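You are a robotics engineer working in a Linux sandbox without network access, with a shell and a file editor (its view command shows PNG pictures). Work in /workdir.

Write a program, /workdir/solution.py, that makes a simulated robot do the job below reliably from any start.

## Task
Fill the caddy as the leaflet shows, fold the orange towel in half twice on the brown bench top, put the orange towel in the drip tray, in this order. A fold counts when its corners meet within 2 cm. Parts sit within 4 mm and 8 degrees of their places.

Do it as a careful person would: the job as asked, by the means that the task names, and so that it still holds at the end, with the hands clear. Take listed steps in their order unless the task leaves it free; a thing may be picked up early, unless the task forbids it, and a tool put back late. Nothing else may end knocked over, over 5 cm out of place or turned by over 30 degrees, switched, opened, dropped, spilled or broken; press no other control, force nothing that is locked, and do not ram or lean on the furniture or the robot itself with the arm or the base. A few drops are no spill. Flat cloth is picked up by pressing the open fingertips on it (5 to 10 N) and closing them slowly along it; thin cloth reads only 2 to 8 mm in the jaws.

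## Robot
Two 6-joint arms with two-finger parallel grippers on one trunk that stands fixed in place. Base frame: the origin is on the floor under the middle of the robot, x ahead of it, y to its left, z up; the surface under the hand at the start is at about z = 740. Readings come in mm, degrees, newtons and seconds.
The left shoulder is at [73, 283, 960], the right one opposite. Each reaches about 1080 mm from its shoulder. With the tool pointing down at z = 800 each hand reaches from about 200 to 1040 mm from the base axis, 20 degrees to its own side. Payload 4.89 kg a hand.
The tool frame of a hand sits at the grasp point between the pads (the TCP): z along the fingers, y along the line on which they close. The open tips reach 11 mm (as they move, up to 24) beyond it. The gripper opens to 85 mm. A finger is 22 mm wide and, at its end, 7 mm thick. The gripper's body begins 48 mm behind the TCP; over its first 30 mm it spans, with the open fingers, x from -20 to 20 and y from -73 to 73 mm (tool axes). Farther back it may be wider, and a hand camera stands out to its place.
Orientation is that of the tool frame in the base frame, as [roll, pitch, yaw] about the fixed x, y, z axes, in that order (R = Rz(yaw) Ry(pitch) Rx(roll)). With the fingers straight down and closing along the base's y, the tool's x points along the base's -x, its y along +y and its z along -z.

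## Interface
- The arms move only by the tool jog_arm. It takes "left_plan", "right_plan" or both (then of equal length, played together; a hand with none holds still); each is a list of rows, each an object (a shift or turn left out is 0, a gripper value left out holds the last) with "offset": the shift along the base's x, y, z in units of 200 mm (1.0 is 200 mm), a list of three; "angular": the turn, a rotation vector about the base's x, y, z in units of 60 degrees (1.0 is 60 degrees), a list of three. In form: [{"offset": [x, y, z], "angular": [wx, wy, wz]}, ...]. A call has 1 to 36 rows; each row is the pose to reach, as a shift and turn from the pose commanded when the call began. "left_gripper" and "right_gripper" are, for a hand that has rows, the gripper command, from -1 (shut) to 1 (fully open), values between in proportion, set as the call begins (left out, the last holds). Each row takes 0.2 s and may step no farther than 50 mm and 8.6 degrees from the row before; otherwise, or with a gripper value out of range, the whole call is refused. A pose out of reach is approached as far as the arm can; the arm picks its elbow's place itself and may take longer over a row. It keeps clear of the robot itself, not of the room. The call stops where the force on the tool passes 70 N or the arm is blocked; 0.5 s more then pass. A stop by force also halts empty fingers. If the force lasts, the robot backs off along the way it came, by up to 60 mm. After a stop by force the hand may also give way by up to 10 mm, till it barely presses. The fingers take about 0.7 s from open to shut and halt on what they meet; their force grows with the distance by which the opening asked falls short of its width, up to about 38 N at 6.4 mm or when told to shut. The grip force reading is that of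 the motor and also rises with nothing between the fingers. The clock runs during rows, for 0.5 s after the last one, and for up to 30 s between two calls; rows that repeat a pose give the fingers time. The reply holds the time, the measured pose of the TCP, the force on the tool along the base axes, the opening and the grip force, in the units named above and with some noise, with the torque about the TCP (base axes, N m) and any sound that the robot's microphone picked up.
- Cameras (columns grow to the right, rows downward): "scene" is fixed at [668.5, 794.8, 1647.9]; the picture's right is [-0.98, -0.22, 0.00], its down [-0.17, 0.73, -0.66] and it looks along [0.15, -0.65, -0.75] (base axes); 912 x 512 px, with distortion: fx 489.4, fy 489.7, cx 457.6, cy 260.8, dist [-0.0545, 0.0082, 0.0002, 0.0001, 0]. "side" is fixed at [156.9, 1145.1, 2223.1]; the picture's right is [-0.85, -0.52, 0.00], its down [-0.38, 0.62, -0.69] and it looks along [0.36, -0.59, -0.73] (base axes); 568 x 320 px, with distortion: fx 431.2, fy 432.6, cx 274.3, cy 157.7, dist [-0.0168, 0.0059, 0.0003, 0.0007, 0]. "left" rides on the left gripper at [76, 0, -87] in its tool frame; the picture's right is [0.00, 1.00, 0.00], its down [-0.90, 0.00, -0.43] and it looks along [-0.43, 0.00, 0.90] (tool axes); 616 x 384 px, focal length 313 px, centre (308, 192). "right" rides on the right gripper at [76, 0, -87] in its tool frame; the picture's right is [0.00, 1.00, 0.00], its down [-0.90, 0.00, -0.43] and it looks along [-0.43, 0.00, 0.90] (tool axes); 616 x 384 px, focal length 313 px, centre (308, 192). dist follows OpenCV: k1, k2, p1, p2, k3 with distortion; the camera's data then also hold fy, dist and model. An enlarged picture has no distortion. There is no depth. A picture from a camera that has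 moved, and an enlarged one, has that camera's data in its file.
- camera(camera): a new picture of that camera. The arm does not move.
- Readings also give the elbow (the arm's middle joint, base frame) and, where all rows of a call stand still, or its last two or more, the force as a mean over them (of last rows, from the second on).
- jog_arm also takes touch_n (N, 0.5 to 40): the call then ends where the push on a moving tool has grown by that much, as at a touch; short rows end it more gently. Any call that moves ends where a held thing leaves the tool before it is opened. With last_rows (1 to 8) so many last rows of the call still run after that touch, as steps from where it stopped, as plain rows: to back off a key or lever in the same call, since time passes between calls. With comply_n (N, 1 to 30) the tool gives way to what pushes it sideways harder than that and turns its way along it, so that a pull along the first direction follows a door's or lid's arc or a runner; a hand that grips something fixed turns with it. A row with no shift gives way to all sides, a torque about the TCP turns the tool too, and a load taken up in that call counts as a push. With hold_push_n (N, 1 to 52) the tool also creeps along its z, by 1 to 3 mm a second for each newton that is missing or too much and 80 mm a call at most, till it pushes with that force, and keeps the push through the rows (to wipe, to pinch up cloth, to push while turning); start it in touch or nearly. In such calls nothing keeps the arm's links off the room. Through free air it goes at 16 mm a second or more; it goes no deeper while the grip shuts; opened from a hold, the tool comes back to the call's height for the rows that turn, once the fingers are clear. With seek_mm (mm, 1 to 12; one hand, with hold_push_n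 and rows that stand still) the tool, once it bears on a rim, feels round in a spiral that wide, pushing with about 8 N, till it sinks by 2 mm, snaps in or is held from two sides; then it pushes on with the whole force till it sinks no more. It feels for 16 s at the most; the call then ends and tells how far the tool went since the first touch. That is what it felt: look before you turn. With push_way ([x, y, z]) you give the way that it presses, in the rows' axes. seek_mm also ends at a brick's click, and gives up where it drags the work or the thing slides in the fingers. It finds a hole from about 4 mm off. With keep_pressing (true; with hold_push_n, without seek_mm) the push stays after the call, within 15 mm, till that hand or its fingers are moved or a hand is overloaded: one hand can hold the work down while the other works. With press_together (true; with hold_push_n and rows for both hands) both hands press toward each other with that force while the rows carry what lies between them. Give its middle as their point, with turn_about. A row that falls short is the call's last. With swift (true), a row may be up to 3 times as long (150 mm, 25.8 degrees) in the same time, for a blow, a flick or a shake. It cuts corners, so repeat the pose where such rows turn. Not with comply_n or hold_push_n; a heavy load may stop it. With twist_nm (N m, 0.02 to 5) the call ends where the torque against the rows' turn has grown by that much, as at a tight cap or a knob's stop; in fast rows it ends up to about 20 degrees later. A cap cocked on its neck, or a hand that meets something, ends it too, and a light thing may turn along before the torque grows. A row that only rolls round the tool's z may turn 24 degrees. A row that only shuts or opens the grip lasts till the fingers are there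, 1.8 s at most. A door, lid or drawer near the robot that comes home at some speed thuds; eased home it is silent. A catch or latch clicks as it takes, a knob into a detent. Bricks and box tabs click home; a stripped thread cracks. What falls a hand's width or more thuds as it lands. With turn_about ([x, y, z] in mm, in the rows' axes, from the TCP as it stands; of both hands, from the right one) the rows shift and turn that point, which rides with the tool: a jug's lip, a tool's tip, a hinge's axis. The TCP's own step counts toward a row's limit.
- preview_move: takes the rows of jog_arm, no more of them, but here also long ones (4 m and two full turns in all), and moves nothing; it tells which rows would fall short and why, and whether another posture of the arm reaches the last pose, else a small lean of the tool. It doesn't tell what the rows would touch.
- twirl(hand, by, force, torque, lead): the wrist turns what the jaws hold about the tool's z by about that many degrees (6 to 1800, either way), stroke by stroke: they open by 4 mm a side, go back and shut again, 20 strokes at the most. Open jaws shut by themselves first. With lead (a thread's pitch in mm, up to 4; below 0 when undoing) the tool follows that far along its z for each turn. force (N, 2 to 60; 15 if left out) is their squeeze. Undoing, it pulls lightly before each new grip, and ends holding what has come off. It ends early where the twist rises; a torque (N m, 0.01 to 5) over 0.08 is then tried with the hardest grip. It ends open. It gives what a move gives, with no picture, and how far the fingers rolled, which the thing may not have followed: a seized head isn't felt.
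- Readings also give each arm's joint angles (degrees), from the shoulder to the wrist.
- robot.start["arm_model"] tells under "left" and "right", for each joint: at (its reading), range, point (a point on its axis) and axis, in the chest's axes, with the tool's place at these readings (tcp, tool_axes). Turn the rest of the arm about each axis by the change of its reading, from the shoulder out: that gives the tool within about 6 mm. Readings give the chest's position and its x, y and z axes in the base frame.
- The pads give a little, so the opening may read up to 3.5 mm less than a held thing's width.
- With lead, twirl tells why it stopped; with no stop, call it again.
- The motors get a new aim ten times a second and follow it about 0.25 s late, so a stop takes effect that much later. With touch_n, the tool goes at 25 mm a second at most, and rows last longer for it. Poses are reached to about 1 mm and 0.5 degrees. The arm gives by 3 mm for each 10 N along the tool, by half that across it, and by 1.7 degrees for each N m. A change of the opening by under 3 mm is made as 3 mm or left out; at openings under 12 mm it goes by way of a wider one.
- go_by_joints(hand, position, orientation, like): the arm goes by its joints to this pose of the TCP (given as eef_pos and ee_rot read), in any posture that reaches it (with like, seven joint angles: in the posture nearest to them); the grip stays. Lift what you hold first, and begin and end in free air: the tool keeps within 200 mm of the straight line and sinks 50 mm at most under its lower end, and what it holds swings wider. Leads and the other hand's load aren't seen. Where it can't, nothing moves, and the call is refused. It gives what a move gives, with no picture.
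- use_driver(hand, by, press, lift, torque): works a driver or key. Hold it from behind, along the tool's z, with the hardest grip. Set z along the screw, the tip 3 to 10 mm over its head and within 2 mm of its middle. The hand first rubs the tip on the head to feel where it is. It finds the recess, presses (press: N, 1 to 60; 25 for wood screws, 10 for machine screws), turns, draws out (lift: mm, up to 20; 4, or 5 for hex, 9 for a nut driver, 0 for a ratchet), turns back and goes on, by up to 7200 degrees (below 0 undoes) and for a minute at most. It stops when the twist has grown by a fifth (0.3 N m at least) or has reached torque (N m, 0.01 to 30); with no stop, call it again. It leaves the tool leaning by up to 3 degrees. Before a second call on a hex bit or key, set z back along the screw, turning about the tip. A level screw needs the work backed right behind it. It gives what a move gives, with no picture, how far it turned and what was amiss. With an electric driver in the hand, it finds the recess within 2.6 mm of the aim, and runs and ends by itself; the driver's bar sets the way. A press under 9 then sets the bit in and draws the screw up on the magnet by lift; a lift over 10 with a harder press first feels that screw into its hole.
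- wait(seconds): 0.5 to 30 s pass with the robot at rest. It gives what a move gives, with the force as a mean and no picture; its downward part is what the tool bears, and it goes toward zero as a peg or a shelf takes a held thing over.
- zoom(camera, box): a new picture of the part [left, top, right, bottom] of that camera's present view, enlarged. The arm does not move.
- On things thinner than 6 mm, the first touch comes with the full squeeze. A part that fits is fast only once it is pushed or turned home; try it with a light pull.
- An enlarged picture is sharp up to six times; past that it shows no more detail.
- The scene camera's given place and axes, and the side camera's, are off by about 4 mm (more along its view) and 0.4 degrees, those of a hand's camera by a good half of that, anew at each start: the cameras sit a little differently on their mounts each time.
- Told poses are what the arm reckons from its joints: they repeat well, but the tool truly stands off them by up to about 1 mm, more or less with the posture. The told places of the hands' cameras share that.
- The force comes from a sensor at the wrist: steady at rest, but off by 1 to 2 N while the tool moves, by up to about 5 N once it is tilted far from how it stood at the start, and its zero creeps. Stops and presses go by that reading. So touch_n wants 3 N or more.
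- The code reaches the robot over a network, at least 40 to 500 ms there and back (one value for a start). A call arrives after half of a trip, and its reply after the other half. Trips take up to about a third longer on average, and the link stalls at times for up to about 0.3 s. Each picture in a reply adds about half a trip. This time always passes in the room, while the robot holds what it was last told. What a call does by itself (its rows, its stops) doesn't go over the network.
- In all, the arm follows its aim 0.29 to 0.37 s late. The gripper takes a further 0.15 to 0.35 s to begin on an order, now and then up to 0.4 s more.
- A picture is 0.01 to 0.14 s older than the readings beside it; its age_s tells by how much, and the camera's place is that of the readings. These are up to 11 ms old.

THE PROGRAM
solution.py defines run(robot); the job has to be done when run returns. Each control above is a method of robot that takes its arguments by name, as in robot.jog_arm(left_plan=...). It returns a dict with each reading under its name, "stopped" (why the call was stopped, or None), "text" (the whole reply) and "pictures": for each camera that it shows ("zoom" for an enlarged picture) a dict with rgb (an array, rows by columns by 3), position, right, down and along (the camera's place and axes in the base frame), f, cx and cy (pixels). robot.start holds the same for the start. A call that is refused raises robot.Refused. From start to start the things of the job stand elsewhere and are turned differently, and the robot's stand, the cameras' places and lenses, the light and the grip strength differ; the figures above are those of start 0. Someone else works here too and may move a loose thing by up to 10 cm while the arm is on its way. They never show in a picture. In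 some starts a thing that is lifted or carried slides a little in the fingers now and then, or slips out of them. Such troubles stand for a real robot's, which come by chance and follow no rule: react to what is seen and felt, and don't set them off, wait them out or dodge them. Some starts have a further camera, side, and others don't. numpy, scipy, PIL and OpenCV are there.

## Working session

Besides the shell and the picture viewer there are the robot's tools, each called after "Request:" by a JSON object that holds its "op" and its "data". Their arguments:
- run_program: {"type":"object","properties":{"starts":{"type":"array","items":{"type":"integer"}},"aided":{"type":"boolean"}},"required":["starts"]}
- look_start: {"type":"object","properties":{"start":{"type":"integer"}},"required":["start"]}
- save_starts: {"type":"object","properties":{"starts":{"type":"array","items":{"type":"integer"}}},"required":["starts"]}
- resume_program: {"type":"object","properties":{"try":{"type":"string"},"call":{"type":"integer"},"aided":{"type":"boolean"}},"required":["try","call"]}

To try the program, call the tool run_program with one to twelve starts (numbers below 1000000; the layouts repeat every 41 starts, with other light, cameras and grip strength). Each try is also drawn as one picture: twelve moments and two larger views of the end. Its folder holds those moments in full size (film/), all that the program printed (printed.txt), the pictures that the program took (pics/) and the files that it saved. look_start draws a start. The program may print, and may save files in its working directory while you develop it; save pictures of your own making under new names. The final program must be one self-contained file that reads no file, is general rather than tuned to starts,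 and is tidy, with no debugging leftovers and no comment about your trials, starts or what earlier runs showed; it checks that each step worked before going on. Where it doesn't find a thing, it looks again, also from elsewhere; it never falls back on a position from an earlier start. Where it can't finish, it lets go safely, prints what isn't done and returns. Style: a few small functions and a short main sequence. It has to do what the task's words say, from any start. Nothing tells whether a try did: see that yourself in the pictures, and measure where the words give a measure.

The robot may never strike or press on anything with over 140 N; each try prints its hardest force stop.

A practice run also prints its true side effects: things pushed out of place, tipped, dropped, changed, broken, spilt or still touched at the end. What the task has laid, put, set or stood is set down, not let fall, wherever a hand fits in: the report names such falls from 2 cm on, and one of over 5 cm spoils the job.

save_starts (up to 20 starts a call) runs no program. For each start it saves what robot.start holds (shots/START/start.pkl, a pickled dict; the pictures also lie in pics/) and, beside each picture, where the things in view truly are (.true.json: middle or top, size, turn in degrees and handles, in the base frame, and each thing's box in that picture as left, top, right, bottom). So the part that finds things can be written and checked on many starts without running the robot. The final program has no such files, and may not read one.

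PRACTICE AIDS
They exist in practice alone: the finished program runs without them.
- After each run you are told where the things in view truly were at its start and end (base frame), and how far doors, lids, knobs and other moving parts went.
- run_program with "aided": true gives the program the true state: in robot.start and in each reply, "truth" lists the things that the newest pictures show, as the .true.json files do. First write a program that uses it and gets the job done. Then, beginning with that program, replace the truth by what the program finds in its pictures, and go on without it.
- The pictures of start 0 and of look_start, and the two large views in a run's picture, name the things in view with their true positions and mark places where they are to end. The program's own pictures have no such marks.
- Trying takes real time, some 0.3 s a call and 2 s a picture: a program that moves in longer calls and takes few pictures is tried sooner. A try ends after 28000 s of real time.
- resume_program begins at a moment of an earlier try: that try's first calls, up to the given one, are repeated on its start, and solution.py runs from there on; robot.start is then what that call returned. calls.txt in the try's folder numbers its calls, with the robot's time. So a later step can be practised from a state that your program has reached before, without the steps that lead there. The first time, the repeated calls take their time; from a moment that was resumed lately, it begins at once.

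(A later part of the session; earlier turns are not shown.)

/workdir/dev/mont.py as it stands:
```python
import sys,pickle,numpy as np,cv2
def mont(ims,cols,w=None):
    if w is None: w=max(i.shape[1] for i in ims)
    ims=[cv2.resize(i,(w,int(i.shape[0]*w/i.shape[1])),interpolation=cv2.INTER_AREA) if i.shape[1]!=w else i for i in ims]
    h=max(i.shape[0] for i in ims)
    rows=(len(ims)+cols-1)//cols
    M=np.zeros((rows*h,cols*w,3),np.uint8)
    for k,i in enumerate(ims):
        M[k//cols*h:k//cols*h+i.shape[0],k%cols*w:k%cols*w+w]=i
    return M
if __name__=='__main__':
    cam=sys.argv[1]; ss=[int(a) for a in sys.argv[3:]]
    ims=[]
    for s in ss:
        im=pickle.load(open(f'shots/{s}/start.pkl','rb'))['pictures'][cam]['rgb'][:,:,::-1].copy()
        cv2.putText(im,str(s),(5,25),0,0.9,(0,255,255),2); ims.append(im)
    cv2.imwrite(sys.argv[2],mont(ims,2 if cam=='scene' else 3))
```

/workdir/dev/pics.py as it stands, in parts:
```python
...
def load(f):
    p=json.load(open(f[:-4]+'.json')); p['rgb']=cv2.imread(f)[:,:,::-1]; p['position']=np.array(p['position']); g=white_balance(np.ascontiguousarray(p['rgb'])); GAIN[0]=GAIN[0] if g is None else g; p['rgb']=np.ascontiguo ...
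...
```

```bash
cd /workdir; cat runs/037_start2/log.txt | cut -c1-220 | sed -n 1,200p; ls runs/037_start2 runs/037_start2/pics | head -80
```

```text
scan [708.9 368.4 -0.43] 0.31
calibrate [32] [2.0 1.7 -7.5 0.17 0.05 -0.03 709.5 370.8 -0.12] 0.85
===== blanking cap
scan [709.4 370.2 -0.38] 0.24
survey  cap@942,262:0.22  tub@856,483:0.19 lter@871,219:0.48 stat@1011,440:0.16 ring@852,337:0.16 atch@1004,261:0.19 rush@896,410:0.35 reel@930,341:0.13
grasp [-9.1 [0.38 0 28.8 44.8 8.5]]
pocket [-0.58 1.2]
close [943.2 262.6 0.00] 0.18
route 6 27.0
gripped 28.3 28.8 [-0.30 0.00 -0.07]
insert [0 0] [-0.12 -0.19 0.13] [-0.10 0.30 0.80] 28.3
close [758.6 339.0 0.00] 0.34
seat [0.20 0.30 0.00]
===== grease tub
scan [709.3 370.8 -0.29] 0.22
survey  tub@856,483:0.20 lter@871,219:0.51 stat@1011,440:0.15 ring@852,337:0.17 atch@1004,261:0.21 rush@897,410:0.37 reel@930,341:0.13
grasp [-7.5 [-28.1 0 41 57 19.0]]
pocket [-0.25 1.3]
close [856.6 482.3 12.0] 0.25
route 0 27.0
gripped 40.3 41 [0.40 0.20 0.37]
    # 76.7 stopped in row 7 (left hand): the held thing left the tool; the commanded pose is now the measured one
seat [99]
===== grease tub
scan [709.3 370.8 -0.48] 0.23
survey  tub@826,461:0.20 lter@870,219:0.49 stat@1011,440:0.18 ring@852,338:0.15 atch@1003,261:0.19 rush@896,410:0.35 reel@930,341:0.13
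grasp [-7.7 [-29.2 0 41 57 19.0]]
pocket [-0.31 1.1]
close [827.6 460.3 12.7] 0.29
route 7 27.0
gripped 40.3 41 [0.20 0.50 0.47]
insert [0 0] [-0.09 -0.28 4.7] [0.50 -0.90 -1.2] 40.3
insert [1.8 0] [-0.26 -0.19 0.47] [0.10 0.00 0.60] 40.3
close [760.2 403.5 -0.37] 0.49
seat [1.5 -0.10 0.11]
===== mains filter
scan [709.7 370.6 -0.33] 0.18
survey lter@871,219:0.51 stat@1011,440:0.17 ring@852,338:0.16 atch@1004,261:0.21 rush@897,410:0.39 reel@930,341:0.13
grasp [-9.2 [-47.5 0 25.3 41.3 22.0]]
pocket [0.18 1.0]
close [871.5 219.5 32.5] 0.40
route 7 27.0
gripped 24.7 25.3 [-0.10 0.10 0.43]
insert [0 0] [-0.38 -0.02 0.23] [0.30 -0.40 1.0] 24.7
close [759.7 469.2 -1.0] 0.67
seat [0.50 0.70 -0.67]
===== thermostat
scan [709.5 370.5 -0.05] 0.19
survey stat@1012,440:0.20 ring@852,338:0.16 atch@1004,261:0.21 rush@897,410:0.41 reel@930,341:0.14
grasp [-7.0 [-3.0 10 24.8 40.8 10.4]]
pocket [-0.26 1.2]
close [1010.9 439.7 6.0] 0.18
route 10 27.0
gripped 24.7 24.8 [-0.20 0.12 0.37]
    # 189.8 stopped in row 34 (left hand): the held thing left the tool; the commanded pose is now the measured one
seat [99]
===== thermostat
scan [711.9 355.9 1.3] 0.27
survey ring@852,338:0.16 atch@1003,262:0.21 rush@896,410:0.36 reel@930,341:0.12
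survey ring@852,338:0.16 atch@1003,262:0.21 rush@896,410:0.36 reel@930,341:0.12 stat@683,458:0.39
grasp [-9.5 [1.9 0 24.8 40.8 9.0]]
pocket [1.5 -14.4]
close [681.3 458.9 -2.9] 0.38
route 0 27.0
gripped 24.7 24.8 [0.19 -0.16 0.69]
insert [0 0] [0.05 0.09 11.7] [0.40 0.00 0.40] 24.7
insert [1.8 0] [-0.24 -0.31 12.5] [0.30 0.40 1.0] 24.7
insert [-1.8 0] [-0.05 -0.11 11.5] [1.0 -0.50 -0.30] 24.7
insert [0.90 1.6] [0.35 0.14 12.6] [0.40 0.40 0.90] 24.7
insert [-0.90 -1.6] [-0.14 0.14 6.6] [0.30 0.40 0.70] 24.7
close [682.7 387.3 5.0] 0.38
seat [0.70 -0.80 3.7]
===== sealed bearing
scan [711.8 355.8 1.1] 0.19
survey ring@852,338:0.17 atch@1004,261:0.22 rush@896,410:0.39 reel@930,341:0.14
grasp [-6.8 [-31.1 0 47 63 7.0]]
pocket [0.30 -14.2]
close [853.1 337.4 0.00] 0.18
route 10 27.0
gripped 45.1 47 [0.00 0.40 0.67]
insert [0 0] [0.50 -0.13 0.47] [0.30 0.20 0.50] 45.1
close [682.0 454.1 0.00] 0.56
seat [1.2 0.80 0.00]
===== door catch
scan [711.9 356.2 0.96] 0.21
survey atch@1003,262:0.23 rush@896,410:0.36 reel@930,341:0.13
grasp [-3.4 [-90 20 25.5 41.5 12.7]]
pocket [4.5 -12.3]
close [1004.2 261.8 23.7] 0.26
route 0 27.0
gripped 25.9 25.5 [-0.08 0.44 0.08]
insert [0 0] [0.35 0.25 5.8] [0.10 -0.70 1.2] 25.9
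insert [1.8 0] [0.02 -0.25 5.8] [0.60 -0.50 0.80] 25.9
insert [-1.8 0] [-0.32 0.15 5.8] [0.00 -0.80 1.0] 25.9
insert [0.90 1.6] [-0.26 -0.18 6.0] [0.40 -1.0 0.80] 25.9
insert [-0.90 -1.6] [0.27 0.07 5.8] [0.10 -0.30 0.90] 25.9
insert [-0.90 1.6] [-0.43 0.02 5.9] [0.20 -0.80 1.0] 25.9
insert [0.90 -1.6] [0.24 -0.33 -0.12] [0.40 -1.3 0.80] 25.9
close [763.0 258.2 0.81] 0.48
seat [-0.50 -2.0 -0.15]
===== motor brush
scan [711.9 356.1 0.96] 0.22
survey rush@896,410:0.38 reel@930,341:0.13
grasp [-9.0 [90 0 16 32 7.5]]
pocket [3.8 -15.1]
close [896.3 409.1 -8.9] 0.43
route 9 27.0
gripped 16.1 16 [-0.20 -0.30 0.22]
insert [0 0] [-0.17 -0.24 0.12] [0.70 0.50 1.0] 16.1
close [683.9 256.4 0.70] 0.80
seat [-0.40 -1.0 -0.26]
===== tape reel
scan [711.7 356.0 0.76] 0.22
survey reel@930,341:0.13
grasp [-5.8 [-45.8 0 54.6 70.6 8.0]]
pocket [3.2 -14.4]
close [931.2 340.6 0.00] 0.11
route 0 50.0
gripped 54.7 54.6 [-0.20 -0.10 0.33]
insert [0 0] [0.23 -0.23 4.5] [0.70 0.10 -0.20] 54.7
insert [1.8 0] [-0.04 0.04 5.2] [0.60 0.50 1.3] 54.7
insert [-1.8 0] [0.00 -0.10 4.8] [0.60 0.40 -0.10] 54.7
insert [0.90 1.6] [0.46 -0.33 5.9] [0.40 0.20 1.2] 54.7
insert [-0.90 -1.6] [-0.10 0.06 0.73] [0.50 0.10 0.70] 54.7
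close [682.3 323.6 0.00] 0.33
seat [-1.4 0.50 0.00]
runs/037_start2:
calls.txt
film
film.png
log.txt
pics
printed.txt
solution.py

runs/037_start2/pics:
000_left.json
000_left.png
000_right.json
000_right.png
000_scene.json
000_scene.png
000_side.json
000_side.png
002_left.json
002_left.png
004_left.json
004_left.png
007_left.json
007_left.png
009_left.json
009_left.png
012_left.json
012_left.png
014_left.json
014_left.png
017_zoom.json
017_zoom.png
020_zoom.json
020_zoom.png
022_zoom.json
022_zoom.png
035_zoom.json
035_zoom.png
038_left.json
038_left.png
040_zoom.json
040_zoom.png
043_zoom.json
043_zoom.png
045_zoom.json
045_zoom.png
056_left.json
056_left.png
058_zoom.json
058_zoom.png
061_zoom.json
061_zoom.png
063_zoom.json
063_zoom.png
078_zoom.json
078_zoom.png
081_left.json
081_left.png
083_zoom.json
083_zoom.png
086_zoom.json
086_zoom.png
088_zoom.json
088_zoom.png
100_zoom.json
100_zoom.png
103_left.json
103_left.png
105_zoom.json
105_zoom.png
108_zoom.json
108_zoom.png
110_zoom.json
110_zoom.png
120_left.json
120_left.png
122_zoom.json
122_zoom.png
125_zoom.json
125_zoom.png
```

```bash
cd /workdir; cat runs/029_start12/solution.py
```

```text
import numpy as np, cv2, pickle
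from scipy.spatial.transform import Rotation as Rot
def Rdown(yaw=0,pitch=0):
    return (Rot.from_euler('z',yaw,degrees=True)*Rot.from_euler('y',-pitch,degrees=True)*Rot.from_euler('y',180,degrees=True))
def G(w): return float(np.clip(w/42.5-1,-1,1))
def proj(p,P):
    d=np.array(P,float)-p['position']; z=d@p['along']
    return np.array([p['cx']+p['f']*(d@p['right'])/z,p['cy']+p['f']*(d@p['down'])/z])
class Bot:
    def __init__(s,robot):
        s.r=robot; s.last=robot.start; s.scene=robot.start['pictures'].get('scene') if 'pictures' in robot.start else None
    def pose(s,h): return np.array(s.last[h+'_eef_pos']),Rot.from_euler('xyz',s.last[h+'_ee_rot'],degrees=True)
    def path(s,paths,grip=None,hold=0,**kw):
        a={}
        for h,pts in paths.items():
            p0,R0=s.pose(h)
            rows=[dict(offset=list((np.array(p,float)-p0)/200),angular=list(((R0 if R is None else R)*R0.inv()).as_rotvec(degrees=True)/60)) for p,R in pts]
            a[h+'_plan']=rows+[rows[-1]]*hold
            if grip is not None: a[h+'_gripper']=G(grip)
        s.last=s.r.jog_arm(**a,**kw)
        if s.last['stopped'] and 'as much as was asked' not in s.last['stopped']: print('stopped',s.last['stopped'])
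        return s.last
    def go(s,tg,step=45,**kw):
        n=1; D={}
        for h,(p,R) in tg.items():
            p0,R0=s.pose(h); R=R0 if R is None else R
            d=np.array(p,float)-p0; w=(R*R0.inv()).as_rotvec(degrees=True); D[h]=(p0,R0,d,w)
            n=int(max(n,np.ceil(np.linalg.norm(d)/step),np.ceil(np.linalg.norm(w)/8)))
        return s.path({h:[(p0+d*k/n,Rot.from_rotvec(w*k/n,degrees=True)*R0) for k in range(1,n+1)] for h,(p0,R0,d,w) in D.items()},**kw)
    def move(s,h,p,R=None,**kw): return s.go({h:(p,R)},**kw)
    def by(s,h,d,**kw): return s.move(h,s.pose(h)[0]+d,**kw)
    def still(s,hs,n=1,grip=None,**kw):
        a={}
        for h in hs:
            a[h+'_plan']=[{'offset':[0,0,0]}]*n
            if grip is not None: a[h+'_gripper']=G(grip)
        s.last=s.r.jog_arm(**a,**kw)
        if s.last['stopped'] and 'as much as was asked' not in s.last['stopped']: print('stopped',s.last['stopped'])
        return s.last
    def say(s,tag,*hs):
        l=s.last
        print(f"{tag} t={l['time']}",*[f"| {h[0]} {l[h+'_eef_pos']} F{l[h+'_contact_force']} w{l[h+'_gripper_width']} g{l[h+'_grip_force']}" for h in hs])
        for ln in l['text'].split('\n'):
            if 'as much as was asked' not in ln and not any(ln.startswith(k) for k in('time','left_','right_','chest','left joints','right joints')): print('    #',ln)
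    def zoom(s,P,size=200,cam='scene'):
        if s.scene is None: s.scene=s.r.camera(camera='scene')['pictures']['scene']
        p=s.scene if cam=='scene' else s.r.start['pictures'][cam]
        u,v=proj(p,P); r=size/2*p['f']/np.linalg.norm(np.array(P)-p['position']); H,W=p['rgb'].shape[:2]
        box=[int(max(0,u-r*1.78)),int(max(0,v-r)),int(min(W,u+r*1.78)),int(min(H,v+r))]
        return s.r.zoom(camera=cam,box=box)
    def towel(s,tag='',r=None):
        r=r or s.r.camera(camera='scene')
        for t in r.get('truth',[]):
            if 'towel' in t['name']:
                print('TOWEL',tag,[[int(a) for a in c] for c in t['own_corners']],t['top_z'],{k:v for k,v in t.items() if k not in('name','own_corners','corners','top_z','centre')}); return np.array(t['own_corners'])
def tipext(w): return np.interp(w,[0,12,25,40,55,70,85],[23.9,24.6,24.2,22.5,20,16.2,11.1])
def tcp(tip,R,w=4): return np.array(tip,float)-R.apply([0,0,tipext(w)])
H=['left','right']
def pinch(b,h,P,R,W,push=7,shift=None,quiet=False):
    b.move(h,tcp(np.array(P)+[0,0,50],R),R,grip=W)
    b.move(h,tcp(np.array(P)+[0,0,10],R,W),R,hold=1)
    b.by(h,[0,0,-25],step=4,touch_n=3)
    b.still([h],4,hold_push_n=push)
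    if shift is None: b.still([h],4,grip=0,hold_push_n=push)
    else: b.by(h,shift,step=np.linalg.norm(shift)/8,grip=0,hold_push_n=push)
    if not quiet: b.say('shut',h)
    return b.last[h+'_gripper_width']
def arc(b,S,E,Rf,height,fs,show=None,n=6):
    def pt(h,f):
        a=np.pi*f; R=Rf(h,f)
        p=S[h]+(E[h]-S[h])*(1-np.cos(a))/2+[0,0,height*np.sin(a)]
        return tcp(p,R),R
    for f0,f1 in zip(fs,fs[1:]):
        b.path({h:[pt(h,f) for f in np.linspace(f0,f1,n+1)[1:]] for h in S}); b.say('arc',*S)
        if show: show(f1)
def tip(b,h): p,R=b.pose(h); return p+R.apply([0,0,24])
def Ry(a): return Rot.from_euler('y',-a,degrees=True)
def Rx(a): return Rot.from_euler('x',a,degrees=True)
def pinch2(b,P,R,W,push=7,shift=None):
    hs=list(P)
    b.go({h:(tcp(np.array(P[h])+[0,0,50],R[h]),R[h]) for h in hs},grip=W)
    b.go({h:(tcp(np.array(P[h])+[0,0,6],R[h],W),R[h]) for h in hs},hold=1)
    b.still(hs,8,hold_push_n=push); b.say('press',*hs)
    if shift is None: b.still(hs,4,grip=0,hold_push_n=push)
    else: b.go({h:(b.pose(h)[0]+shift,None) for h in hs},step=np.linalg.norm(shift)/8,grip=0,hold_push_n=push)
    b.say('shut',*hs)
def tips(b,T,R,w=4,**kw): return b.go({h:(tcp(T[h],R[h],w),R[h]) for h in T},**kw)
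def lay(b,hs,R,u,L,lean,zend=12,show=None,zt=740,back=0):
    """hands hold a hanging fold of length L; u: direction in which the fold travels"""
    S={h:tip(b,h) for h in hs}; ax=np.cross(u,[0,0,1.])
    def pt(h,f):
        Rr=Rot.from_rotvec(-ax*lean*min(1,f*1.2),degrees=True)*R[h]
        p=S[h]+np.array(u)*(L+back)*f; p[2]=S[h][2]+(zt+zend-S[h][2])*f
        return tcp(p,Rr),Rr
    for f0,f1 in((0,.5),(.5,1)):
        b.path({h:[pt(h,f) for f in np.linspace(f0,f1,9)[1:]] for h in hs}); b.say('lay',*hs)
        if show: show(f1)
def lay(b,hs,R,u,L,lean,zend=12,show=None,zt=740,run=100,dip=25,extra=15,step=20):
    """tips start L+8 over the top"""
    S={h:tip(b,h) for h in hs}; ax=np.cross(u,[0,0,1.]); u=np.array(u,float)
    key=[(0,L+8),(run,L-dip),(run+(L-dip)*.6+extra,(L-dip)*.5+zend*.5),(run+L-dip+extra,zend)]
    for (d0,z0),(d1,z1) in zip(key,key[1:]):
        n=int(np.ceil(np.hypot(d1-d0,z1-z0)/step))
        def pt(h,f):
            Rr=Rot.from_rotvec(-ax*lean,degrees=True)*R[h]
            p=S[h]+u*(d0+(d1-d0)*f); p[2]=zt+z0+(z1-z0)*f
            return tcp(p,Rr),Rr
        b.path({h:[pt(h,f) for f in np.linspace(0,1,n+1)[1:]] for h in hs}); #b.say('lay',*hs)
        if show: show(d1)
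def leaned(R,u,lean): return {h:Rot.from_rotvec(-np.cross(u,[0,0,1.])*lean,degrees=True)*R[h] for h in R}
def spread(C): return round(max(np.linalg.norm((a-c)[:2]) for a in C for c in C),1)
def lay(b,hs,R,u,L,lean,zend=12,show=None,zt=740,run=100,dip=25,extra=15,step=20,lean2=None):
    S={h:tip(b,h) for h in hs}; ax=np.cross(u,[0,0,1.]); u=np.array(u,float); lean2=lean if lean2 is None else lean2
    key=np.array([(0,L+8,lean),(run,L-dip,lean),(run+(L-dip)*.6+extra,(L-dip)*.5+zend*.5,(lean+lean2)/2),(run+L-dip+extra,zend,lean2)])
    for k0,k1 in zip(key,key[1:]):
        n=int(np.ceil(np.linalg.norm((k1-k0)[:2])/step))
        def pt(h,f):
            d,z,l=k0+(k1-k0)*f
            Rr=Rot.from_rotvec(-ax*l,degrees=True)*R[h]
            p=S[h]+u*d; p[2]=zt+z
            return tcp(p,Rr),Rr
        b.path({h:[pt(h,f) for f in np.linspace(0,1,n+1)[1:]] for h in hs})
        if show: show(k1[0])
def follow(b,hs,R,u,key,show=None,zt=740,step=20):
    """key: rows of (distance along u, tip height, lean), from where the tips are"""
    S={h:tip(b,h) for h in hs}; ax=np.cross(u,[0,0,1.]); u=np.array(u,float); key=np.array(key,float)
    for k0,k1 in zip(key,key[1:]):
        n=int(max(np.ceil(np.linalg.norm((k1-k0)[:2])/step),np.ceil(abs(k1[2]-k0[2])/5)))
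        def pt(h,f):
            d,z,l=k0+(k1-k0)*f
            Rr=Rot.from_rotvec(-ax*l,degrees=True)*R[h]
            p=S[h]+u*d; p[2]=zt+z
            return tcp(p,Rr),Rr
        b.path({h:[pt(h,f) for f in np.linspace(0,1,n+1)[1:]] for h in hs})
        if show: show(k1[0])
def rel(C): return np.round(C-C[0]).astype(int)[1:].tolist(),spread(C)
def Rz(a): return Rot.from_euler('z',a,degrees=True)
SIDE={'left':1,'right':-1}
def pairpose(M,phi,s,lean,splay,w=4):
    out={}
    for h,k in SIDE.items():
        R=Rz(phi)*Ry(-lean)*Rx(-k*(splay[h] if isinstance(splay,dict) else splay))*Rdown(-90*k)
        out[h]=(tcp(np.array(M,float)+Rz(phi).apply([0,k*s,0]),R,w),R)
    return out
def pairpath(b,keys,s,splay,step=22,hold=0,**kw):
    """keys: (x,y,z,phi,lean)"""
    keys=np.array(keys,float); rows=[]
    for k0,k1 in zip(keys,keys[1:]):
        n=int(max(1,np.ceil(np.linalg.norm((k1-k0)[:3])/step),np.ceil(np.linalg.norm((k1-k0)[3:])/5)))
        rows+=[k0+(k1-k0)*f for f in np.linspace(0,1,n+1)[1:]]
    for i in range(0,len(rows),30):
        P=[pairpose(r[:3],r[3],s,r[4],splay) for r in rows[i:i+30]]
        b.path({h:[p[h] for p in P] for h in H},hold=hold if i+30>=len(rows) else 0,**kw)
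        for ln in b.last['text'].split('\n'):
            if 'row' in ln: print('  #',ln[:200])
def pairpinch(b,M,phi,s,splay,W,push=7,shut=0):
    M=np.array(M,float)
    b.go(pairpose(M+[0,0,60],phi,s,0,splay),grip=W)
    b.go(pairpose(M+[0,0,6+11*np.sin(np.radians(splay))],phi,s,0,splay,W),hold=1)
    b.still(H,8,hold_push_n=push)
    b.still(H,7 if shut else 4,grip=shut,hold_push_n=push); b.say('shut',*H)
def T(b,tag,zoom=None):
    r=b.zoom(*zoom) if zoom else b.r.camera(camera='scene')
    for t in r['truth']:
        if 'towel' in t['name']:
            C=np.array(t['own_corners']); print(tag,C.astype(int).tolist(),'top',t['top_z'],'pairs',int(np.linalg.norm((C[0]-C[1])[:2])),int(np.linalg.norm((C[2]-C[3])[:2])),'spread',spread(C)); return C
def flatten(b):
    C=T(b,'start')
    R={'left':Rdown(-90),'right':Rdown(90)}
    b.go({'left':([750,200,900],R['left']),'right':([750,-200,900],R['right'])},grip=10)
    P={'right':C[0]+[25,25,0],'left':C[3]+[25,-25,0]}
    tips(b,{h:P[h]+[0,0,6] for h in H},R,10,hold=1)
    b.still(H,8,hold_push_n=4)
    b.go({'left':(b.pose('left')[0]+[-15,0,0],None),'right':(b.pose('right')[0]+[-35,0,0],None)},step=5,hold_push_n=4)
    b.go({h:(b.pose(h)[0]+[0,0,50],None) for h in H})
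    return T(b,'flat')
def fold1(b,C,xe=760,ye=-10,phi1=0):
    A,B=(C[0]+C[1])/2,(C[2]+C[3])/2; M=(A+B)/2; s=np.linalg.norm(B-A)/2-16; phi=np.degrees(np.arctan2(A[0]-B[0],B[1]-A[1]))
    pairpinch(b,M,phi,s,0,42)
    u=Rz(phi1).apply([1,0,0]); E=np.array([xe,ye,740.]); k=lambda d,z,l:[*(E-u*d+[0,0,z]),phi1,l]
    pairpath(b,[[*M,phi,0],[M[0],M[1],890,phi,0],k(240,150,30),k(240,105,30)],s,0,hold=2)
    pairpath(b,[k(240,105,30),k(110,85,30),k(0,12,35)],s,0)
    b.still(H,3,grip=20)
    b.go({h:(b.pose(h)[0]+u*25+[0,0,60],None) for h in H},step=15)
    return T(b,'fold1',([690,-15,760],330))
def fold2(b,C,xe=810,ye=-15,splay=12,W=50,off=0,inset=18):
    A,B=(C[0]+C[1])/2,(C[2]+C[3])/2; phi=np.degrees(np.arctan2(B[1]-A[1],B[0]-A[0])); u=Rz(phi).apply([1,0,0])
    M=(A+B)/2+Rz(phi).apply([off,-72,2]); s=72-inset
    b.go({'left':([600,150,900],Rdown(-45)),'right':([750,-150,900],Rdown(135))})
    pairpinch(b,M,phi,s,splay,W); T(b,'shut',([690,-15,790],330))
    pairpath(b,[[*M,phi,0],[M[0],M[1],955,phi,0]],s,splay,hold=1); T(b,'up',([690,-15,850],330))
    pairpath(b,[[M[0],M[1],955,phi,0],[520,ye,955,0,15],[520,ye,885,0,30]],s,splay,hold=3); T(b,'front',([520,-15,820],330))
    pairpath(b,[[520,ye,885,0,30],[595,ye,880,0,30],[xe-100,ye,830,0,30]],s,splay); T(b,'mid',([650,-15,790],330))
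    pairpath(b,[[xe-100,ye,830,0,30],[xe,ye,757,0,35]],s,splay); T(b,'down',([700,-15,790],330))
    b.still(H,3,grip=max(26,shut+14))
    b.go({h:(b.pose(h)[0]+[25,0,60],None) for h in H},step=15)
    b.go({'left':([650,300,950],Rdown(-45)),'right':([650,-300,950],Rdown(45))})
    b.zoom([780,60,755],100)
    return T(b,'fold2',([710,-15,750],220))
def fold2(b,C,xe=810,ye=-15,splay=8,W=60,off=0,near=26,far=20,push=9,show=True,l2=22,shut=0):
    A,B=(C[0]+C[1])/2,(C[2]+C[3])/2; phi=np.degrees(np.arctan2(B[1]-A[1],B[0]-A[0])); u=Rz(phi).apply([1,0,0])
    M=(A+B)/2+Rz(phi).apply([off,-(near+146-far)/2,2]); s=(146-near-far)/2
    b.go({'left':([600,150,900],Rdown(-45)),'right':([750,-150,900],Rdown(135))})
    pairpinch(b,M,phi,s,splay,W,push,shut)
    Z=lambda tag,*z: T(b,tag,z) if show else None
    Z('shut',[690,-15,770],150)
    pairpath(b,[[*M,phi,0],[M[0],M[1],955,phi,0]],s,splay,hold=1); Z('up',[690,-15,850],330)
    pairpath(b,[[M[0],M[1],955,phi,0],[520,ye,955,0,15],[520,ye,885,0,30]],s,splay,hold=3); Z('front',[520,-15,820],330)
    pairpath(b,[[520,ye,885,0,30],[595,ye,880,0,30],[xe-100,ye,830,0,30],[xe,ye,757,0,l2]],s,splay); Z('down',[700,-15,790],330)
    b.still(H,3,grip=max(26,shut+14))
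    b.go({h:(b.pose(h)[0]+[0,0,60],None) for h in H},step=15)
    b.go({'left':([650,300,950],Rdown(-45)),'right':([650,-300,950],Rdown(45))})
    b.zoom([780,60,755],100)
    return T(b,'fold2',([710,-15,750],220))
def endfold(b,C,W=56,shut=15,DX=62,END=70,lean=52,push=9,H0=140,zend=775):
    h='right'; R=Rdown()
    b.go({'left':([600,450,1000],Rdown()),'right':([700,100,900],R)})
    P=(C[2]+C[3])/2+[DX,-W/2-11,2]
    b.move(h,tcp(P+[0,0,50],R),R,grip=W); b.move(h,tcp(P+[0,0,6],R,W),R,hold=1)
    b.still([h],8,hold_push_n=push); b.still([h],7 if shut else 4,grip=shut,hold_push_n=push); b.say('shut',h)
    C=T(b,'shut',([700,150,760],150))
    S={h:tip(b,h)}; E={h:np.array([S[h][0],C[0][1]+END,zend])}
    def pt(f):
        a=np.pi*f; Rr=Rx(lean*f)*R
        return tcp(S[h]+(E[h]-S[h])*(1-np.cos(a))/2+[0,0,H0*np.sin(a)],Rr),Rr
    for f0,f1 in((0,.6),(.6,1)):
        b.path({h:[pt(f) for f in np.linspace(f0,f1,15)[1:]]}); T(b,f1,([700,-80,790],260))
    b.still([h],3,grip=shut+22); T(b,'open',([700,-150,760],150))
    b.by(h,[0,-60,30],step=10)
    b.move(h,[620,-300,950],Rdown(),grip=85)
    return T(b,'fold2',([700,-115,750],220))
def jog(b,C,deep=4,block=True):
    xo=(C[0][0]+C[3][0])/2; yc=C[:,1].min()
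    R={'left':Rdown(-90,0),'right':Rdown(90,0)}
    R['right']=Rx(12)*Ry(10)*R['right']; R['left']=Rx(-12)*R['left']
    Tp={'left':np.array([xo+165,yc-5,757.]),'right':np.array([xo-40,yc-12,743.5])}
    tips(b,{h:Tp[h]+[0,0,60] for h in H},R,grip=0)
    tips(b,{'right':Tp['right'],'left':Tp['left']+[0,0,15]},R,hold=1)
    b.still(['left'],8,hold_push_n=2,keep_pressing=True); b.say('hold','left')
    T(b,'before',([xo+20,yc,755],120))
    tips(b,{'right':Tp['right']+[33+deep,0,0]},R,step=5,hold=1); b.say('in','right')
    T(b,'pushed',([xo+20,yc,755],120))
    tips(b,{'right':Tp['right']},R,step=10)
    T(b,'back')
    b.go({h:(b.pose(h)[0]+[0,0,60],None) for h in H},step=15)
    b.go({'left':([650,300,950],Rdown(-45)),'right':([650,-300,950],Rdown(45))})
    return T(b,'jogged',([710,-15,750],220))
def stripframe(C):
    A,B=(C[0]+C[1])/2,(C[2]+C[3])/2; phi=np.degrees(np.arctan2(B[1]-A[1],B[0]-A[0]))
    return (A+B)/2+Rz(phi).apply([0,-73,0]),phi
def turn1(b,C,to=(778,-25),push=5):
    h='right'; M,phi=stripframe(C); R=Rdown(phi-90)
    b.go({'left':([600,450,1000],Rdown()),'right':([700,-50,900],R)},grip=85)
    b.move(h,tcp(M+[0,0,12],R,85),R,hold=1)
    b.still([h],8,hold_push_n=push); b.say('press',h)
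    p=b.pose(h)[0]
    key=lambda f:(np.array([np.interp(f,[0,.5,.8,1],[p[0],to[0]+15,to[0]+15,to[0]]),p[1]+(to[1]-p[1])*f,p[2]]),Rdown(phi-90-phi*min(1,f/.85)))
    b.path({h:[key(f) for f in np.linspace(0,1,25)[1:]]},hold_push_n=push); b.say('turned',h)
    b.by(h,[0,0,60])
    return T(b,'turned',([760,-25,750],330))
def ortho(p,z,x0,x1,y0,y1,res=1.):
    X,Y=np.meshgrid(np.arange(x0,x1,res),np.arange(y0,y1,res),indexing='ij')
    d=np.stack([X,Y,np.full(X.shape,z)],-1)-p['position']; w=d@p['along']
    return cv2.remap(np.ascontiguousarray(p['rgb']),(p['cx']+p['f']*(d@p['right'])/w).astype('f4'),(p['cy']+p['f']*(d@p['down'])/w).astype('f4'),cv2.INTER_LINEAR)
def orange(im):
    f=cv2.GaussianBlur(im,(0,0),1).astype(float)+1
    return (f[...,0]/f[...,1]>1.6)&(f[...,0]/f[...,2]>1.9)&(f[...,0]>40)
def nearend(b,C):
    c=C[0]; pic=b.zoom([c[0]+40,c[1]-60,750],260)['pictures']['zoom']
    m=orange(ortho(pic,751,c[0]-80,c[0]+140,c[1]-190,c[1]+60)).astype('u1')
    n,lab,st,cen=cv2.connectedComponentsWithStats(m); k=lab[80+25,190-30]
    P=np.argwhere(lab==k)+[c[0]-80,c[1]-190]
    (u,v),(w,h),a=cv2.minAreaRect(P.astype('f4')); a=(a+45)%90-45
    Q=P@Rz(a).as_matrix()[:2,:2]; E=Rz(a).apply([np.percentile(Q[:,0],2),(Q[:,1].min()+Q[:,1].max())/2,747]); print('end',E.round(),round(a),round(w),round(h))
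    return E,a
def slide(b,h,P,a0,Q,a1,z,push=5,W=85):
    R=Rdown(a0); P=np.array([P[0],P[1],z],float)
    b.move(h,tcp(P+[0,0,50],R,W),R,grip=W); b.move(h,tcp(P+[0,0,4],R,W),R,hold=1)
    b.still([h],8,hold_push_n=push); p=b.pose(h)[0]
    b.move(h,[Q[0],Q[1],p[2]],Rdown(a1),step=8,hold_push_n=push); b.by(h,[0,0,50])
def facegrip(b,E,a,lean=75,deep=24,W=40,z=746):
    h='right'; R=Rz(a)*Ry(lean)*Rdown(-90); u=Rz(a).apply([1,0,0]); P=np.array([E[0],E[1],z])+u*deep
    b.move(h,tcp(P-u*60+[0,0,110],R),Rz(a)*Ry(35)*Rdown(-90),grip=W)
    b.move(h,tcp(P-u*50,R),R); b.r.camera(camera=h)
    b.move(h,tcp(P,R),R,step=10,hold=1)
    b.still([h],1,grip=0); b.say('grip',h); b.r.camera(camera=h)
    return P
def trace(b,h,keys,yaw=-90,step=25,hold=0,a=0):
    """keys: x,y,z,lean of the tip"""
    keys=np.array(keys,float); rows=[]
    for k0,k1 in zip(keys,keys[1:]):
        n=int(max(1,np.ceil(np.linalg.norm((k1-k0)[:3])/step),np.ceil(abs(k1[3]-k0[3])/4.5)))
        rows+=[k0+(k1-k0)*f for f in np.linspace(0,1,n+1)[1:]]
    for i in range(0,len(rows),30):
        Rs=[Rz(a)*Ry(r[3])*Rdown(yaw) for r in rows[i:i+30]]
        b.path({h:[(tcp(r[:3],R),R) for r,R in zip(rows[i:i+30],Rs)]},hold=hold if i+30>=len(rows) else 0)
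        for ln in b.last['text'].split('\n'):
            if 'row' in ln: print('  #',ln[:200])
def sfold(b,P,y=-40,x0=600,lean=75):
    h='right'; Z=lambda tag,z=850,s=420:T(b,tag,([680,y,z],s))
    trace(b,h,[[*P,lean],[P[0],P[1],800,55],[560,y,950,20],[540,y,1150,0]],hold=4); Z('hang',950,520)
    trace(b,h,[[540,y,1150,0],[540,y,1080,0],[600,y,1070,0],[740,y,1020,0],[x0+265,y,925,0]],hold=2); C=Z('laid')
    x0=C[2:,0].mean(); yy=y
    trace(b,h,[[865,y,925,0],[x0+200,y,915,10],[x0+110,y,860,40],[x0+50,y,800,65]],hold=1); C=Z('over',790,300)
    d=(C[2:].mean(0)-C[:2].mean(0)); yy=y+d[1]
    trace(b,h,[[x0+50,y,800,65],[C[2:,0].mean()+24,yy,768,75]],hold=1); C=Z('down',760,220)
    b.still([h],3,grip=18); b.by(h,[-50,0,8],step=10)
    b.move(h,[520,-200,950],Rdown(-45,20),grip=85)
    return T(b,'fold2',([700,y,750],240))
def orange(im):
    f=cv2.GaussianBlur(im,(0,0),1).astype(float)+1
    return (f[...,0]/f[...,1]>1.45)&(f[...,0]/f[...,2]>1.6)&(f[...,0]>40)
def nearend(b,C):
    c=C[0]; pic=b.zoom([c[0]+40,c[1]-60,750],260)['pictures']['zoom']
    m=orange(ortho(pic,751,c[0]-80,c[0]+140,c[1]-190,c[1]+60)).astype('u1')
    n,lab,st,cen=cv2.connectedComponentsWithStats(m); k=min((i for i in range(1,n) if st[i,4]>2000),key=lambda i:cen[i][1])
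    P=np.argwhere(lab==k)+[c[0]-80,c[1]-190]
    (u,v),(w,h),a=cv2.minAreaRect(P.astype('f4')); a=(a+45)%90-45
    Q=P@Rz(a).as_matrix()[:2,:2]; E=Rz(a).apply([np.percentile(Q[:,0],4),(Q[:,1].min()+Q[:,1].max())/2,747]); print('end',E.round(),round(a),round(w),round(h))
    return E,a
def fold1(b,C,xe=770,ye=-10,phi1=0,pre=4):
    A,B=(C[0]+C[1])/2,(C[2]+C[3])/2; M=(A+B)/2-[pre,0,0]; s=np.linalg.norm(B-A)/2-16; phi=np.degrees(np.arctan2(A[0]-B[0],B[1]-A[1]))
    pairpinch(b,M,phi,s,0,42)
    u=Rz(phi1).apply([1,0,0]); E=np.array([xe,ye,740.]); k=lambda d,z,l:[*(E-u*d+[0,0,z]),phi1,l]
    pairpath(b,[[*M,phi,0],[M[0],M[1],890,phi,0],k(250,150,30),k(250,105,30)],s,0,hold=2)
    pairpath(b,[k(250,105,30),k(110,85,30),k(0,12,35)],s,0)
    b.still(H,3,grip=20)
    b.go({h:(b.pose(h)[0]+u*25+[0,0,60],None) for h in H},step=15)
    return T(b,'fold1')
def turn1(b,C,to=(780,-40),push=5,over=15):
    h='right'; M,phi=stripframe(C); R=Rdown(phi-90)
    b.go({'left':([600,450,1000],Rdown()),'right':([700,-50,900],R)},grip=85)
    b.move(h,tcp(M+[0,0,12],R,85),R,hold=1)
    b.still([h],8,hold_push_n=push)
    p=b.pose(h)[0]
    key=lambda f:(np.array([np.interp(f,[0,.5,1],[p[0],to[0]+25,to[0]+25]),p[1]+(to[1]-p[1])*f,p[2]]),Rdown(phi-90-(phi+over)*f))
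    b.path({h:[key(f) for f in np.linspace(0,1,25)[1:]]},hold_push_n=push)
    b.by(h,[0,0,60])
    return T(b,'turned',([760,-25,750],330))
def sfold(b,P,y=-90,xt=895,lean=82,adv=0):
    h='right'; Z=lambda tag,z=850,s=420:T(b,tag,([680,y,z],s))
    trace(b,h,[[*P,lean],[P[0],P[1],800,55],[560,y,950,20],[540,y,1150,0]],hold=4); C=T(b,'hang'); depth=C[:2,2].mean()-1150+3
    trace(b,h,[[540,y,1150,0],[540,y,1080,0],[600,y,1070,0],[740,y,1020,0],[xt,y,925,5]],hold=2); C=Z('laid')
    xf=C[2:,0].mean()+depth; yy=C[3,1]-73
    trace(b,h,[[xt,y,925,5],[xf+160-adv,yy,915,15],[xf+68-adv,yy,860,45],[xf+12-adv/2,yy,800,68]],hold=1); T(b,'over')
    trace(b,h,[[xf+12-adv/2,yy,800,68],[xf,yy,768,75]],hold=1); T(b,'down')
    b.still([h],3,grip=18); b.by(h,[-50,0,8],step=10)
    b.move(h,[560,-200,900],Rdown(-45,20),grip=85)
    return T(b,'fold2',([700,y,750],240))
def carry(b,C,lean=45,glean=82):
    h='right'
    E=np.array([C[:,0].mean(),C[:,1].mean()-72,0])
    slide(b,h,E+[75,0,0],0,[570+75,E[1]],0,764); b.move(h,[560,-200,900],Rdown(-45,20)); C=T(b,'slid',([700,-90,750],240))
    P=facegrip(b,[567,C[:,1].mean()-72],0,lean=glean,deep=22,W=75,z=752); T(b,'gripped')
    trace(b,h,[[*P,glean],[P[0]+10,P[1],800,60],[680,P[1],900,35],[740,P[1],975,25]],hold=2); r=b.zoom([740,-90,850],330); T(b,'hang')
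    t=[t for t in b.r.camera(camera='scene')['truth'] if t['name']=='drip tray'][0]; a=t['yaw']+90; c=np.array(t['centre']); c[2]=744; u=Rz(a).apply([1,0,0])
    k=lambda d,z,l:[*(c+u*d+[0,0,z]),l]
    R=Rz(a)*Ry(30)*Rdown(-90); b.move(h,tcp(k(110,235,0)[:3],R),R,step=25,hold=3)
    trace(b,h,[k(110,235,30),k(110,185,30),k(50,160,30),k(-10,110,35)],a=a); T(b,'half',([*c[:2],800],330))
    trace(b,h,[k(-10,110,35),k(-45,60,40),k(-62,24,lean)],a=a,step=15,hold=1); T(b,'down',([*c[:2],770],330)); b.say('down',h)
    b.still([h],3,grip=32); b.by(h,-u*35+[0,0,25],step=8); b.by(h,[0,0,100])
    b.move(h,[600,-300,950],Rdown(-45),grip=85)
    return T(b,'tray',([*c[:2],750],300))
def run(robot):
    b=Bot(robot)
    C=flatten(b); C=fold1(b,C); C=turn1(b,C)
    b.move('right',[750,-250,950],Rdown(-45)); E,a=nearend(b,C); E=C[1]+Rz(a).apply([0,-75,0])
    slide(b,'right',E+Rz(a).apply([75,0,0]),a,[570+75,-90],0,752)
    b.move('right',[600,-250,950],Rdown(-45)); C=T(b,'sq',([600,-40,760],220))
    P=facegrip(b,[567,C[1][1]-76],0,lean=82,deep=22,W=66)
    C=sfold(b,P)
    carry(b,C)
```

```bash
cd /workdir; cat runs/029_start12/printed.txt | cut -c1-200 | head -120; cat runs/029_start12/calls.txt | cut -c1-120 | head -80; cat dev/pics.py dev/m.py dev/show.sh
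```

```text
start [[671, -225, 743], [944, -225, 743], [953, 192, 743], [657, 194, 744]] top 769.0 pairs 273 296 spread 507.9
flat [[638, -224, 743], [936, -226, 743], [942, 192, 743], [644, 194, 744]] top 746.0 pairs 298 298 spread 515.2
shut t=22.4 | l [789.6, 176.3, 768.3] F[1.4, -1.2, 7.2] w5.1 g12.7 | r [783.5, -209.0, 768.3] F[0.1, 0.0, 6.2] w6.1 g4.7
fold1 [[638, -216, 748], [640, -218, 743], [639, 198, 744], [641, 200, 750]] top 761.0 pairs 2 2 spread 418.0
turned [[599, 11, 748], [598, 9, 743], [996, 49, 744], [997, 48, 750]] top 763.0 pairs 2 1 spread 400.9
end [619. -45. 747.] 10 141 158
sq [[572, -12, 748], [571, -15, 742], [970, 37, 744], [970, 36, 750]] top 761.0 pairs 3 1 spread 402.4
grip t=71.9 | r [561.8, -90.3, 747.5] F[-5.5, -2.6, 2.0] w5.1 g20.7
hang [[540, -13, 1156], [513, -22, 1161], [537, -18, 748], [552, -18, 742]] top 1166.0 pairs 28 15 spread 39.2
laid [[895, -13, 928], [876, -17, 935], [596, -14, 749], [595, -12, 743]] top 939.0 pairs 19 2 spread 300.0
over [[606, -18, 776], [595, -23, 769], [596, -14, 749], [595, -12, 743]] top 815.0 pairs 12 2 spread 12.5
down [[602, -10, 760], [593, -14, 754], [596, -14, 749], [595, -12, 743]] top 781.0 pairs 9 2 spread 9.8
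fold2 [[603, -9, 760], [594, -13, 754], [596, -14, 749], [595, -12, 743]] top 773.0 pairs 9 2 spread 9.8
slid [[577, -9, 760], [568, -13, 753], [569, -14, 746], [569, -13, 740]] top 773.0 pairs 9 1 spread 9.8
grip t=116.0 | r [564.9, -84.4, 755.1] F[2.5, -1.6, 2.3] w9.9 g20.4
gripped [[577, -9, 760], [568, -14, 752], [570, -16, 747], [569, -14, 740]] top 772.0 pairs 10 2 spread 10.3
hang [[728, -12, 986], [716, -15, 991], [704, -27, 983], [689, -36, 971]] top 997.0 pairs 12 17 spread 45.8
half [[855, -329, 858], [843, -337, 860], [839, -350, 851], [833, -350, 842]] top 877.0 pairs 14 6 spread 30.4
down [[812, -334, 773], [799, -341, 772], [795, -348, 765], [795, -347, 755]] top 791.0 pairs 14 1 spread 22.0
down t=130.7 | r [820.8, -408.4, 784.5] F[1.6, -0.2, 2.5] w9.9 g20.3
tray [[810, -333, 764], [796, -339, 758], [792, -345, 752], [794, -343, 747]] top 774.0 pairs 15 2 spread 21.6
1 0.1 s camera
2 3.4 s jog_arm
3 5.2 s jog_arm
4 7.5 s jog_arm
5 9.7 s jog_arm
6 10.8 s jog_arm
7 10.9 s camera
8 12.3 s jog_arm
9 13.7 s jog_arm
10 16.1 s jog_arm
11 22.4 s jog_arm
12 28.4 s jog_arm
13 31.9 s jog_arm
14 33.7 s jog_arm
15 35.2 s jog_arm
16 35.3 s camera
17 38.6 s jog_arm
18 40.4 s jog_arm
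19 42.8 s jog_arm
20 48.3 s jog_arm
21 49.5 s jog_arm
22 49.6 s zoom
23 52.0 s jog_arm
24 52.0 s zoom
25 54.2 s jog_arm
26 55.6 s jog_arm
27 58.0 s jog_arm
28 60.1 s jog_arm
29 61.2 s jog_arm
30 63.4 s jog_arm
31 63.5 s zoom
32 65.9 s jog_arm
33 67.9 s jog_arm
34 67.9 s camera
35 69.9 s jog_arm
36 71.9 s jog_arm
37 72.2 s camera
38 78.4 s jog_arm
39 78.5 s camera
40 83.7 s jog_arm
41 83.8 s zoom
42 88.6 s jog_arm
43 88.7 s camera
44 90.0 s jog_arm
45 90.2 s camera
46 91.9 s jog_arm
47 93.9 s jog_arm
48 97.0 s jog_arm
49 97.1 s zoom
50 99.3 s jog_arm
51 100.6 s jog_arm
52 103.0 s jog_arm
53 104.5 s jog_arm
54 105.7 s jog_arm
55 107.8 s jog_arm
56 107.9 s zoom
57 110.2 s jog_arm
58 112.1 s jog_arm
59 112.2 s camera
60 114.2 s jog_arm
61 116.0 s jog_arm
62 116.1 s camera
63 116.2 s camera
64 120.4 s jog_arm
65 120.5 s zoom
66 120.7 s camera
67 120.8 s camera
68 125.4 s jog_arm
69 128.0 s jog_arm
70 128.1 s zoom
71 130.7 s jog_arm
72 130.7 s zoom
73 132.6 s jog_arm
74 134.5 s jog_arm
75 135.8 s jog_arm
76 138.0 s jog_arm
77 138.1 s zoom
import json,cv2,numpy as np,glob,os,sys
sys.path.insert(0,'/workdir/dev'); from mont import mont
exec(open('/workdir/src/a_core.py').read()); exec(open('/workdir/src/b_things.py').read())
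GAIN=[np.ones(3)]
def load(f):
    p=json.load(open(f[:-4]+'.json')); p['rgb']=cv2.imread(f)[:,:,::-1]; p['position']=np.array(p['position']); g=white_balance(np.ascontiguousarray(p['rgb'])); GAIN[0]=GAIN[0] if g is None else g; p['rgb']=np.ascontiguousarray(p['rgb']*GAIN[0],'f4'); return p
def truth(n):
    out={}
    for f in glob.glob(f'/workdir/shots/{n%41}/pics/*.true.json'):
        for t in json.load(open(f))['things']: out[t['name']]=t
    return out
def corr(run):
    for l in open(run+'/log.txt'):
        if l.startswith('calibrate'): return np.array(l.split('[')[2].split(']')[0].split(),float)[:6]
def closeups(run,name):
    t=truth(int(run.split('start')[-1]))[name]; T=np.array([*t['centre'][:2],t['yaw']+90]); out=[]
    for f in sorted(glob.glob(run+'/pics/*_zoom.png')):
        p=json.load(open(f[:-4]+'.json'))
        if p['position'][2]>1000: continue
        e=Eye(load(f),corr(run))
        if np.abs(e.pixel(T[:2],755)-[308,192]).max()<90: out.append((f,e,T))
    return out
def overlay(e,thing,place,floor=BENCH,gain=1.5):
    L=paint(thing,place,lambda xy,z:e.pixel(xy,floor+z),e.rgb.shape[:2]); im=(e.rgb*gain).clip(0,255).astype('u1')
    im[cv2.morphologyEx(L,cv2.MORPH_GRADIENT,np.array([[1,1],[1,0]],'u1'))>0]=(0,255,255); return im[:,108:508,::-1]
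import sys,cv2,os
sys.path.insert(0,'/workdir/dev')
from mont import mont
# usage: m.py out cols width flip files...
out,cols,w,flip=sys.argv[1],int(sys.argv[2]),int(sys.argv[3]),int(sys.argv[4])
ims=[]
for f in sys.argv[5:]:
    im=cv2.imread(f)
    if flip: im=im[::-1,::-1].copy()
    if w and im.shape[1]!=w: im=cv2.resize(im,(w,int(im.shape[0]*w/im.shape[1])),interpolation=cv2.INTER_AREA if w<im.shape[1] else cv2.INTER_CUBIC)
    p=f.split('/'); lab=(p[-3][-10:]+' ' if len(p)>2 else '')+os.path.basename(f)[:-4]
    cv2.putText(im,lab,(3,14),0,0.45,(0,255,255),1); ims.append(im)
cv2.imwrite(out,mont(ims,cols))
#!/bin/bash
# show.sh [run-dir] cols width  pattern : montage of the run's own pictures
R=${1:-$(ls -d /workdir/runs/* | tail -1)}; [ "$R" = l ] && R=$(ls -d /workdir/runs/* | tail -1)
cd $R/pics; python3 /workdir/dev/m.py /workdir/v/a.png ${2:-3} ${3:-600} 0 $(ls *.png | grep -v ^000 | grep -E "${4:-.}")
```

View /workdir/runs/029_start12/film.png

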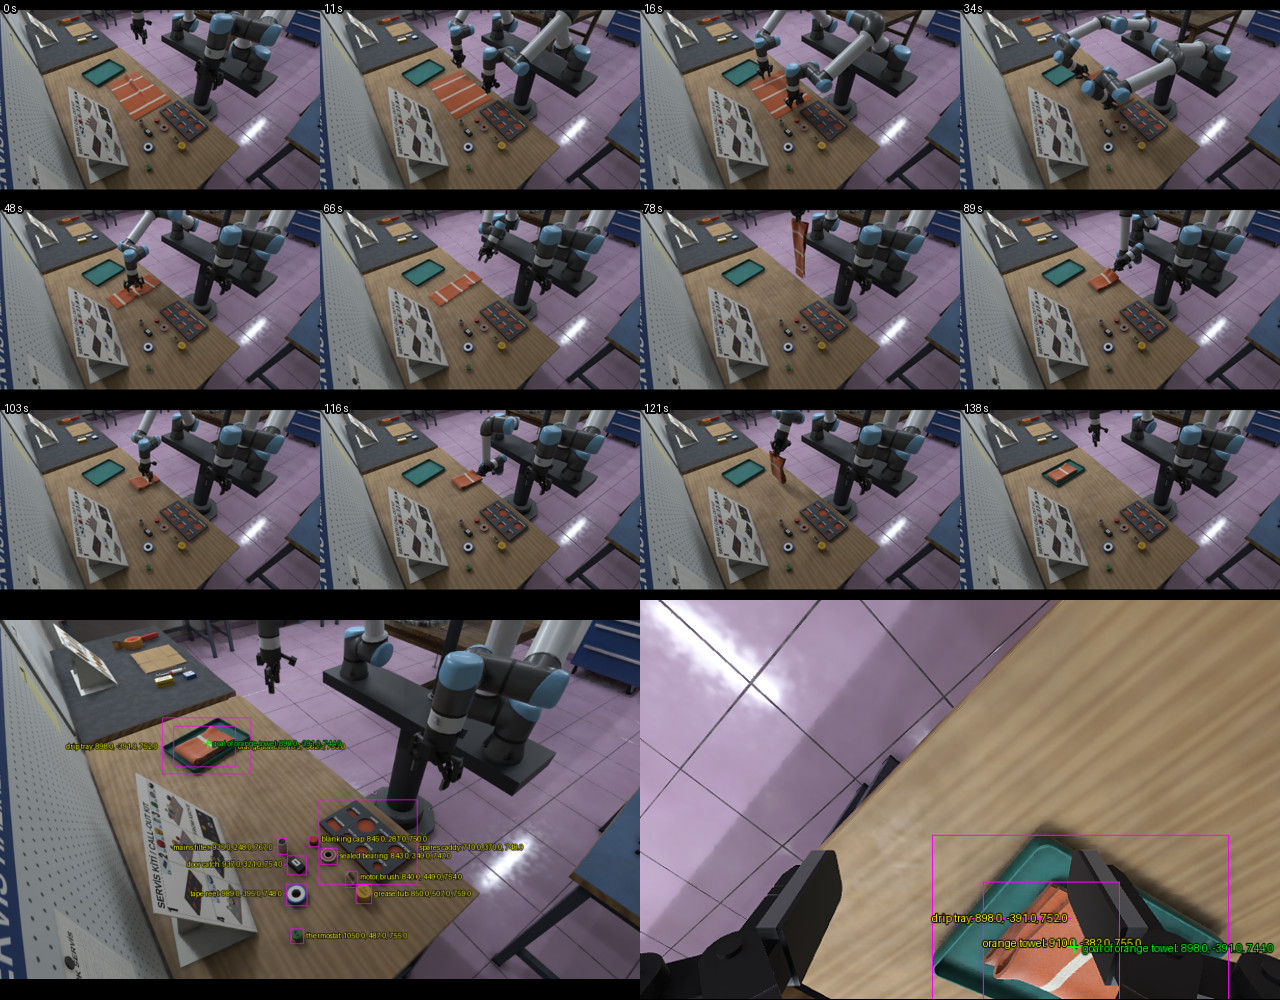

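```bash
cd /workdir; dev/show.sh /workdir/runs/029_start12 4 420 zoom; ls runs/029_start12/pics | grep png | tr '\n' ' '; cat shots/12/pics/000_scene.true.json | python3 -c "
import json,sys
d=json.load(sys.stdin)
for t in d['things']:
    if 'towel' in t['name'] or 'tray' in t['name'] or 'leaflet' in t['name']: print(t)
print([k for k in d])
"
```

```text
000_left.png 000_right.png 000_scene.png 000_side.png 001_scene.png 009_scene.png 022_scene.png 030_zoom.png 032_zoom.png 041_zoom.png 045_right.png 049_right.png 052_scene.png 055_zoom.png 057_scene.png 059_scene.png 064_zoom.png 072_zoom.png 076_right.png 080_right.png 081_scene.png 083_zoom.png 084_scene.png 085_scene.png 089_zoom.png 091_zoom.png 097_zoom.png {'name': 'orange towel', 'centre': [805.0, -15.0, 744.0], 'corners': [[671.0, -225.0, 743.0], [944.0, -225.0, 743.0], [953.0, 192.0, 743.0], [657.0, 194.0, 744.0]], 'top_z': 769.0, 'own_corners': [[671.0, -225.0, 743.0], [944.0, -225.0, 743.0], [953.0, 192.0, 743.0], [657.0, 194.0, 744.0]], 'lies_open': 0.99, 'box': [306, 176, 487, 316]}
{'name': 'drip tray', 'centre': [898.0, -391.0, 752.0], 'size': [230.0, 290.0, 25.0], 'yaw': -77.0, 'tilt': 0, 'foot_top_z': [740.0, 765.0], 'box': [231, 139, 357, 219]}
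['time_s', 'things']
```

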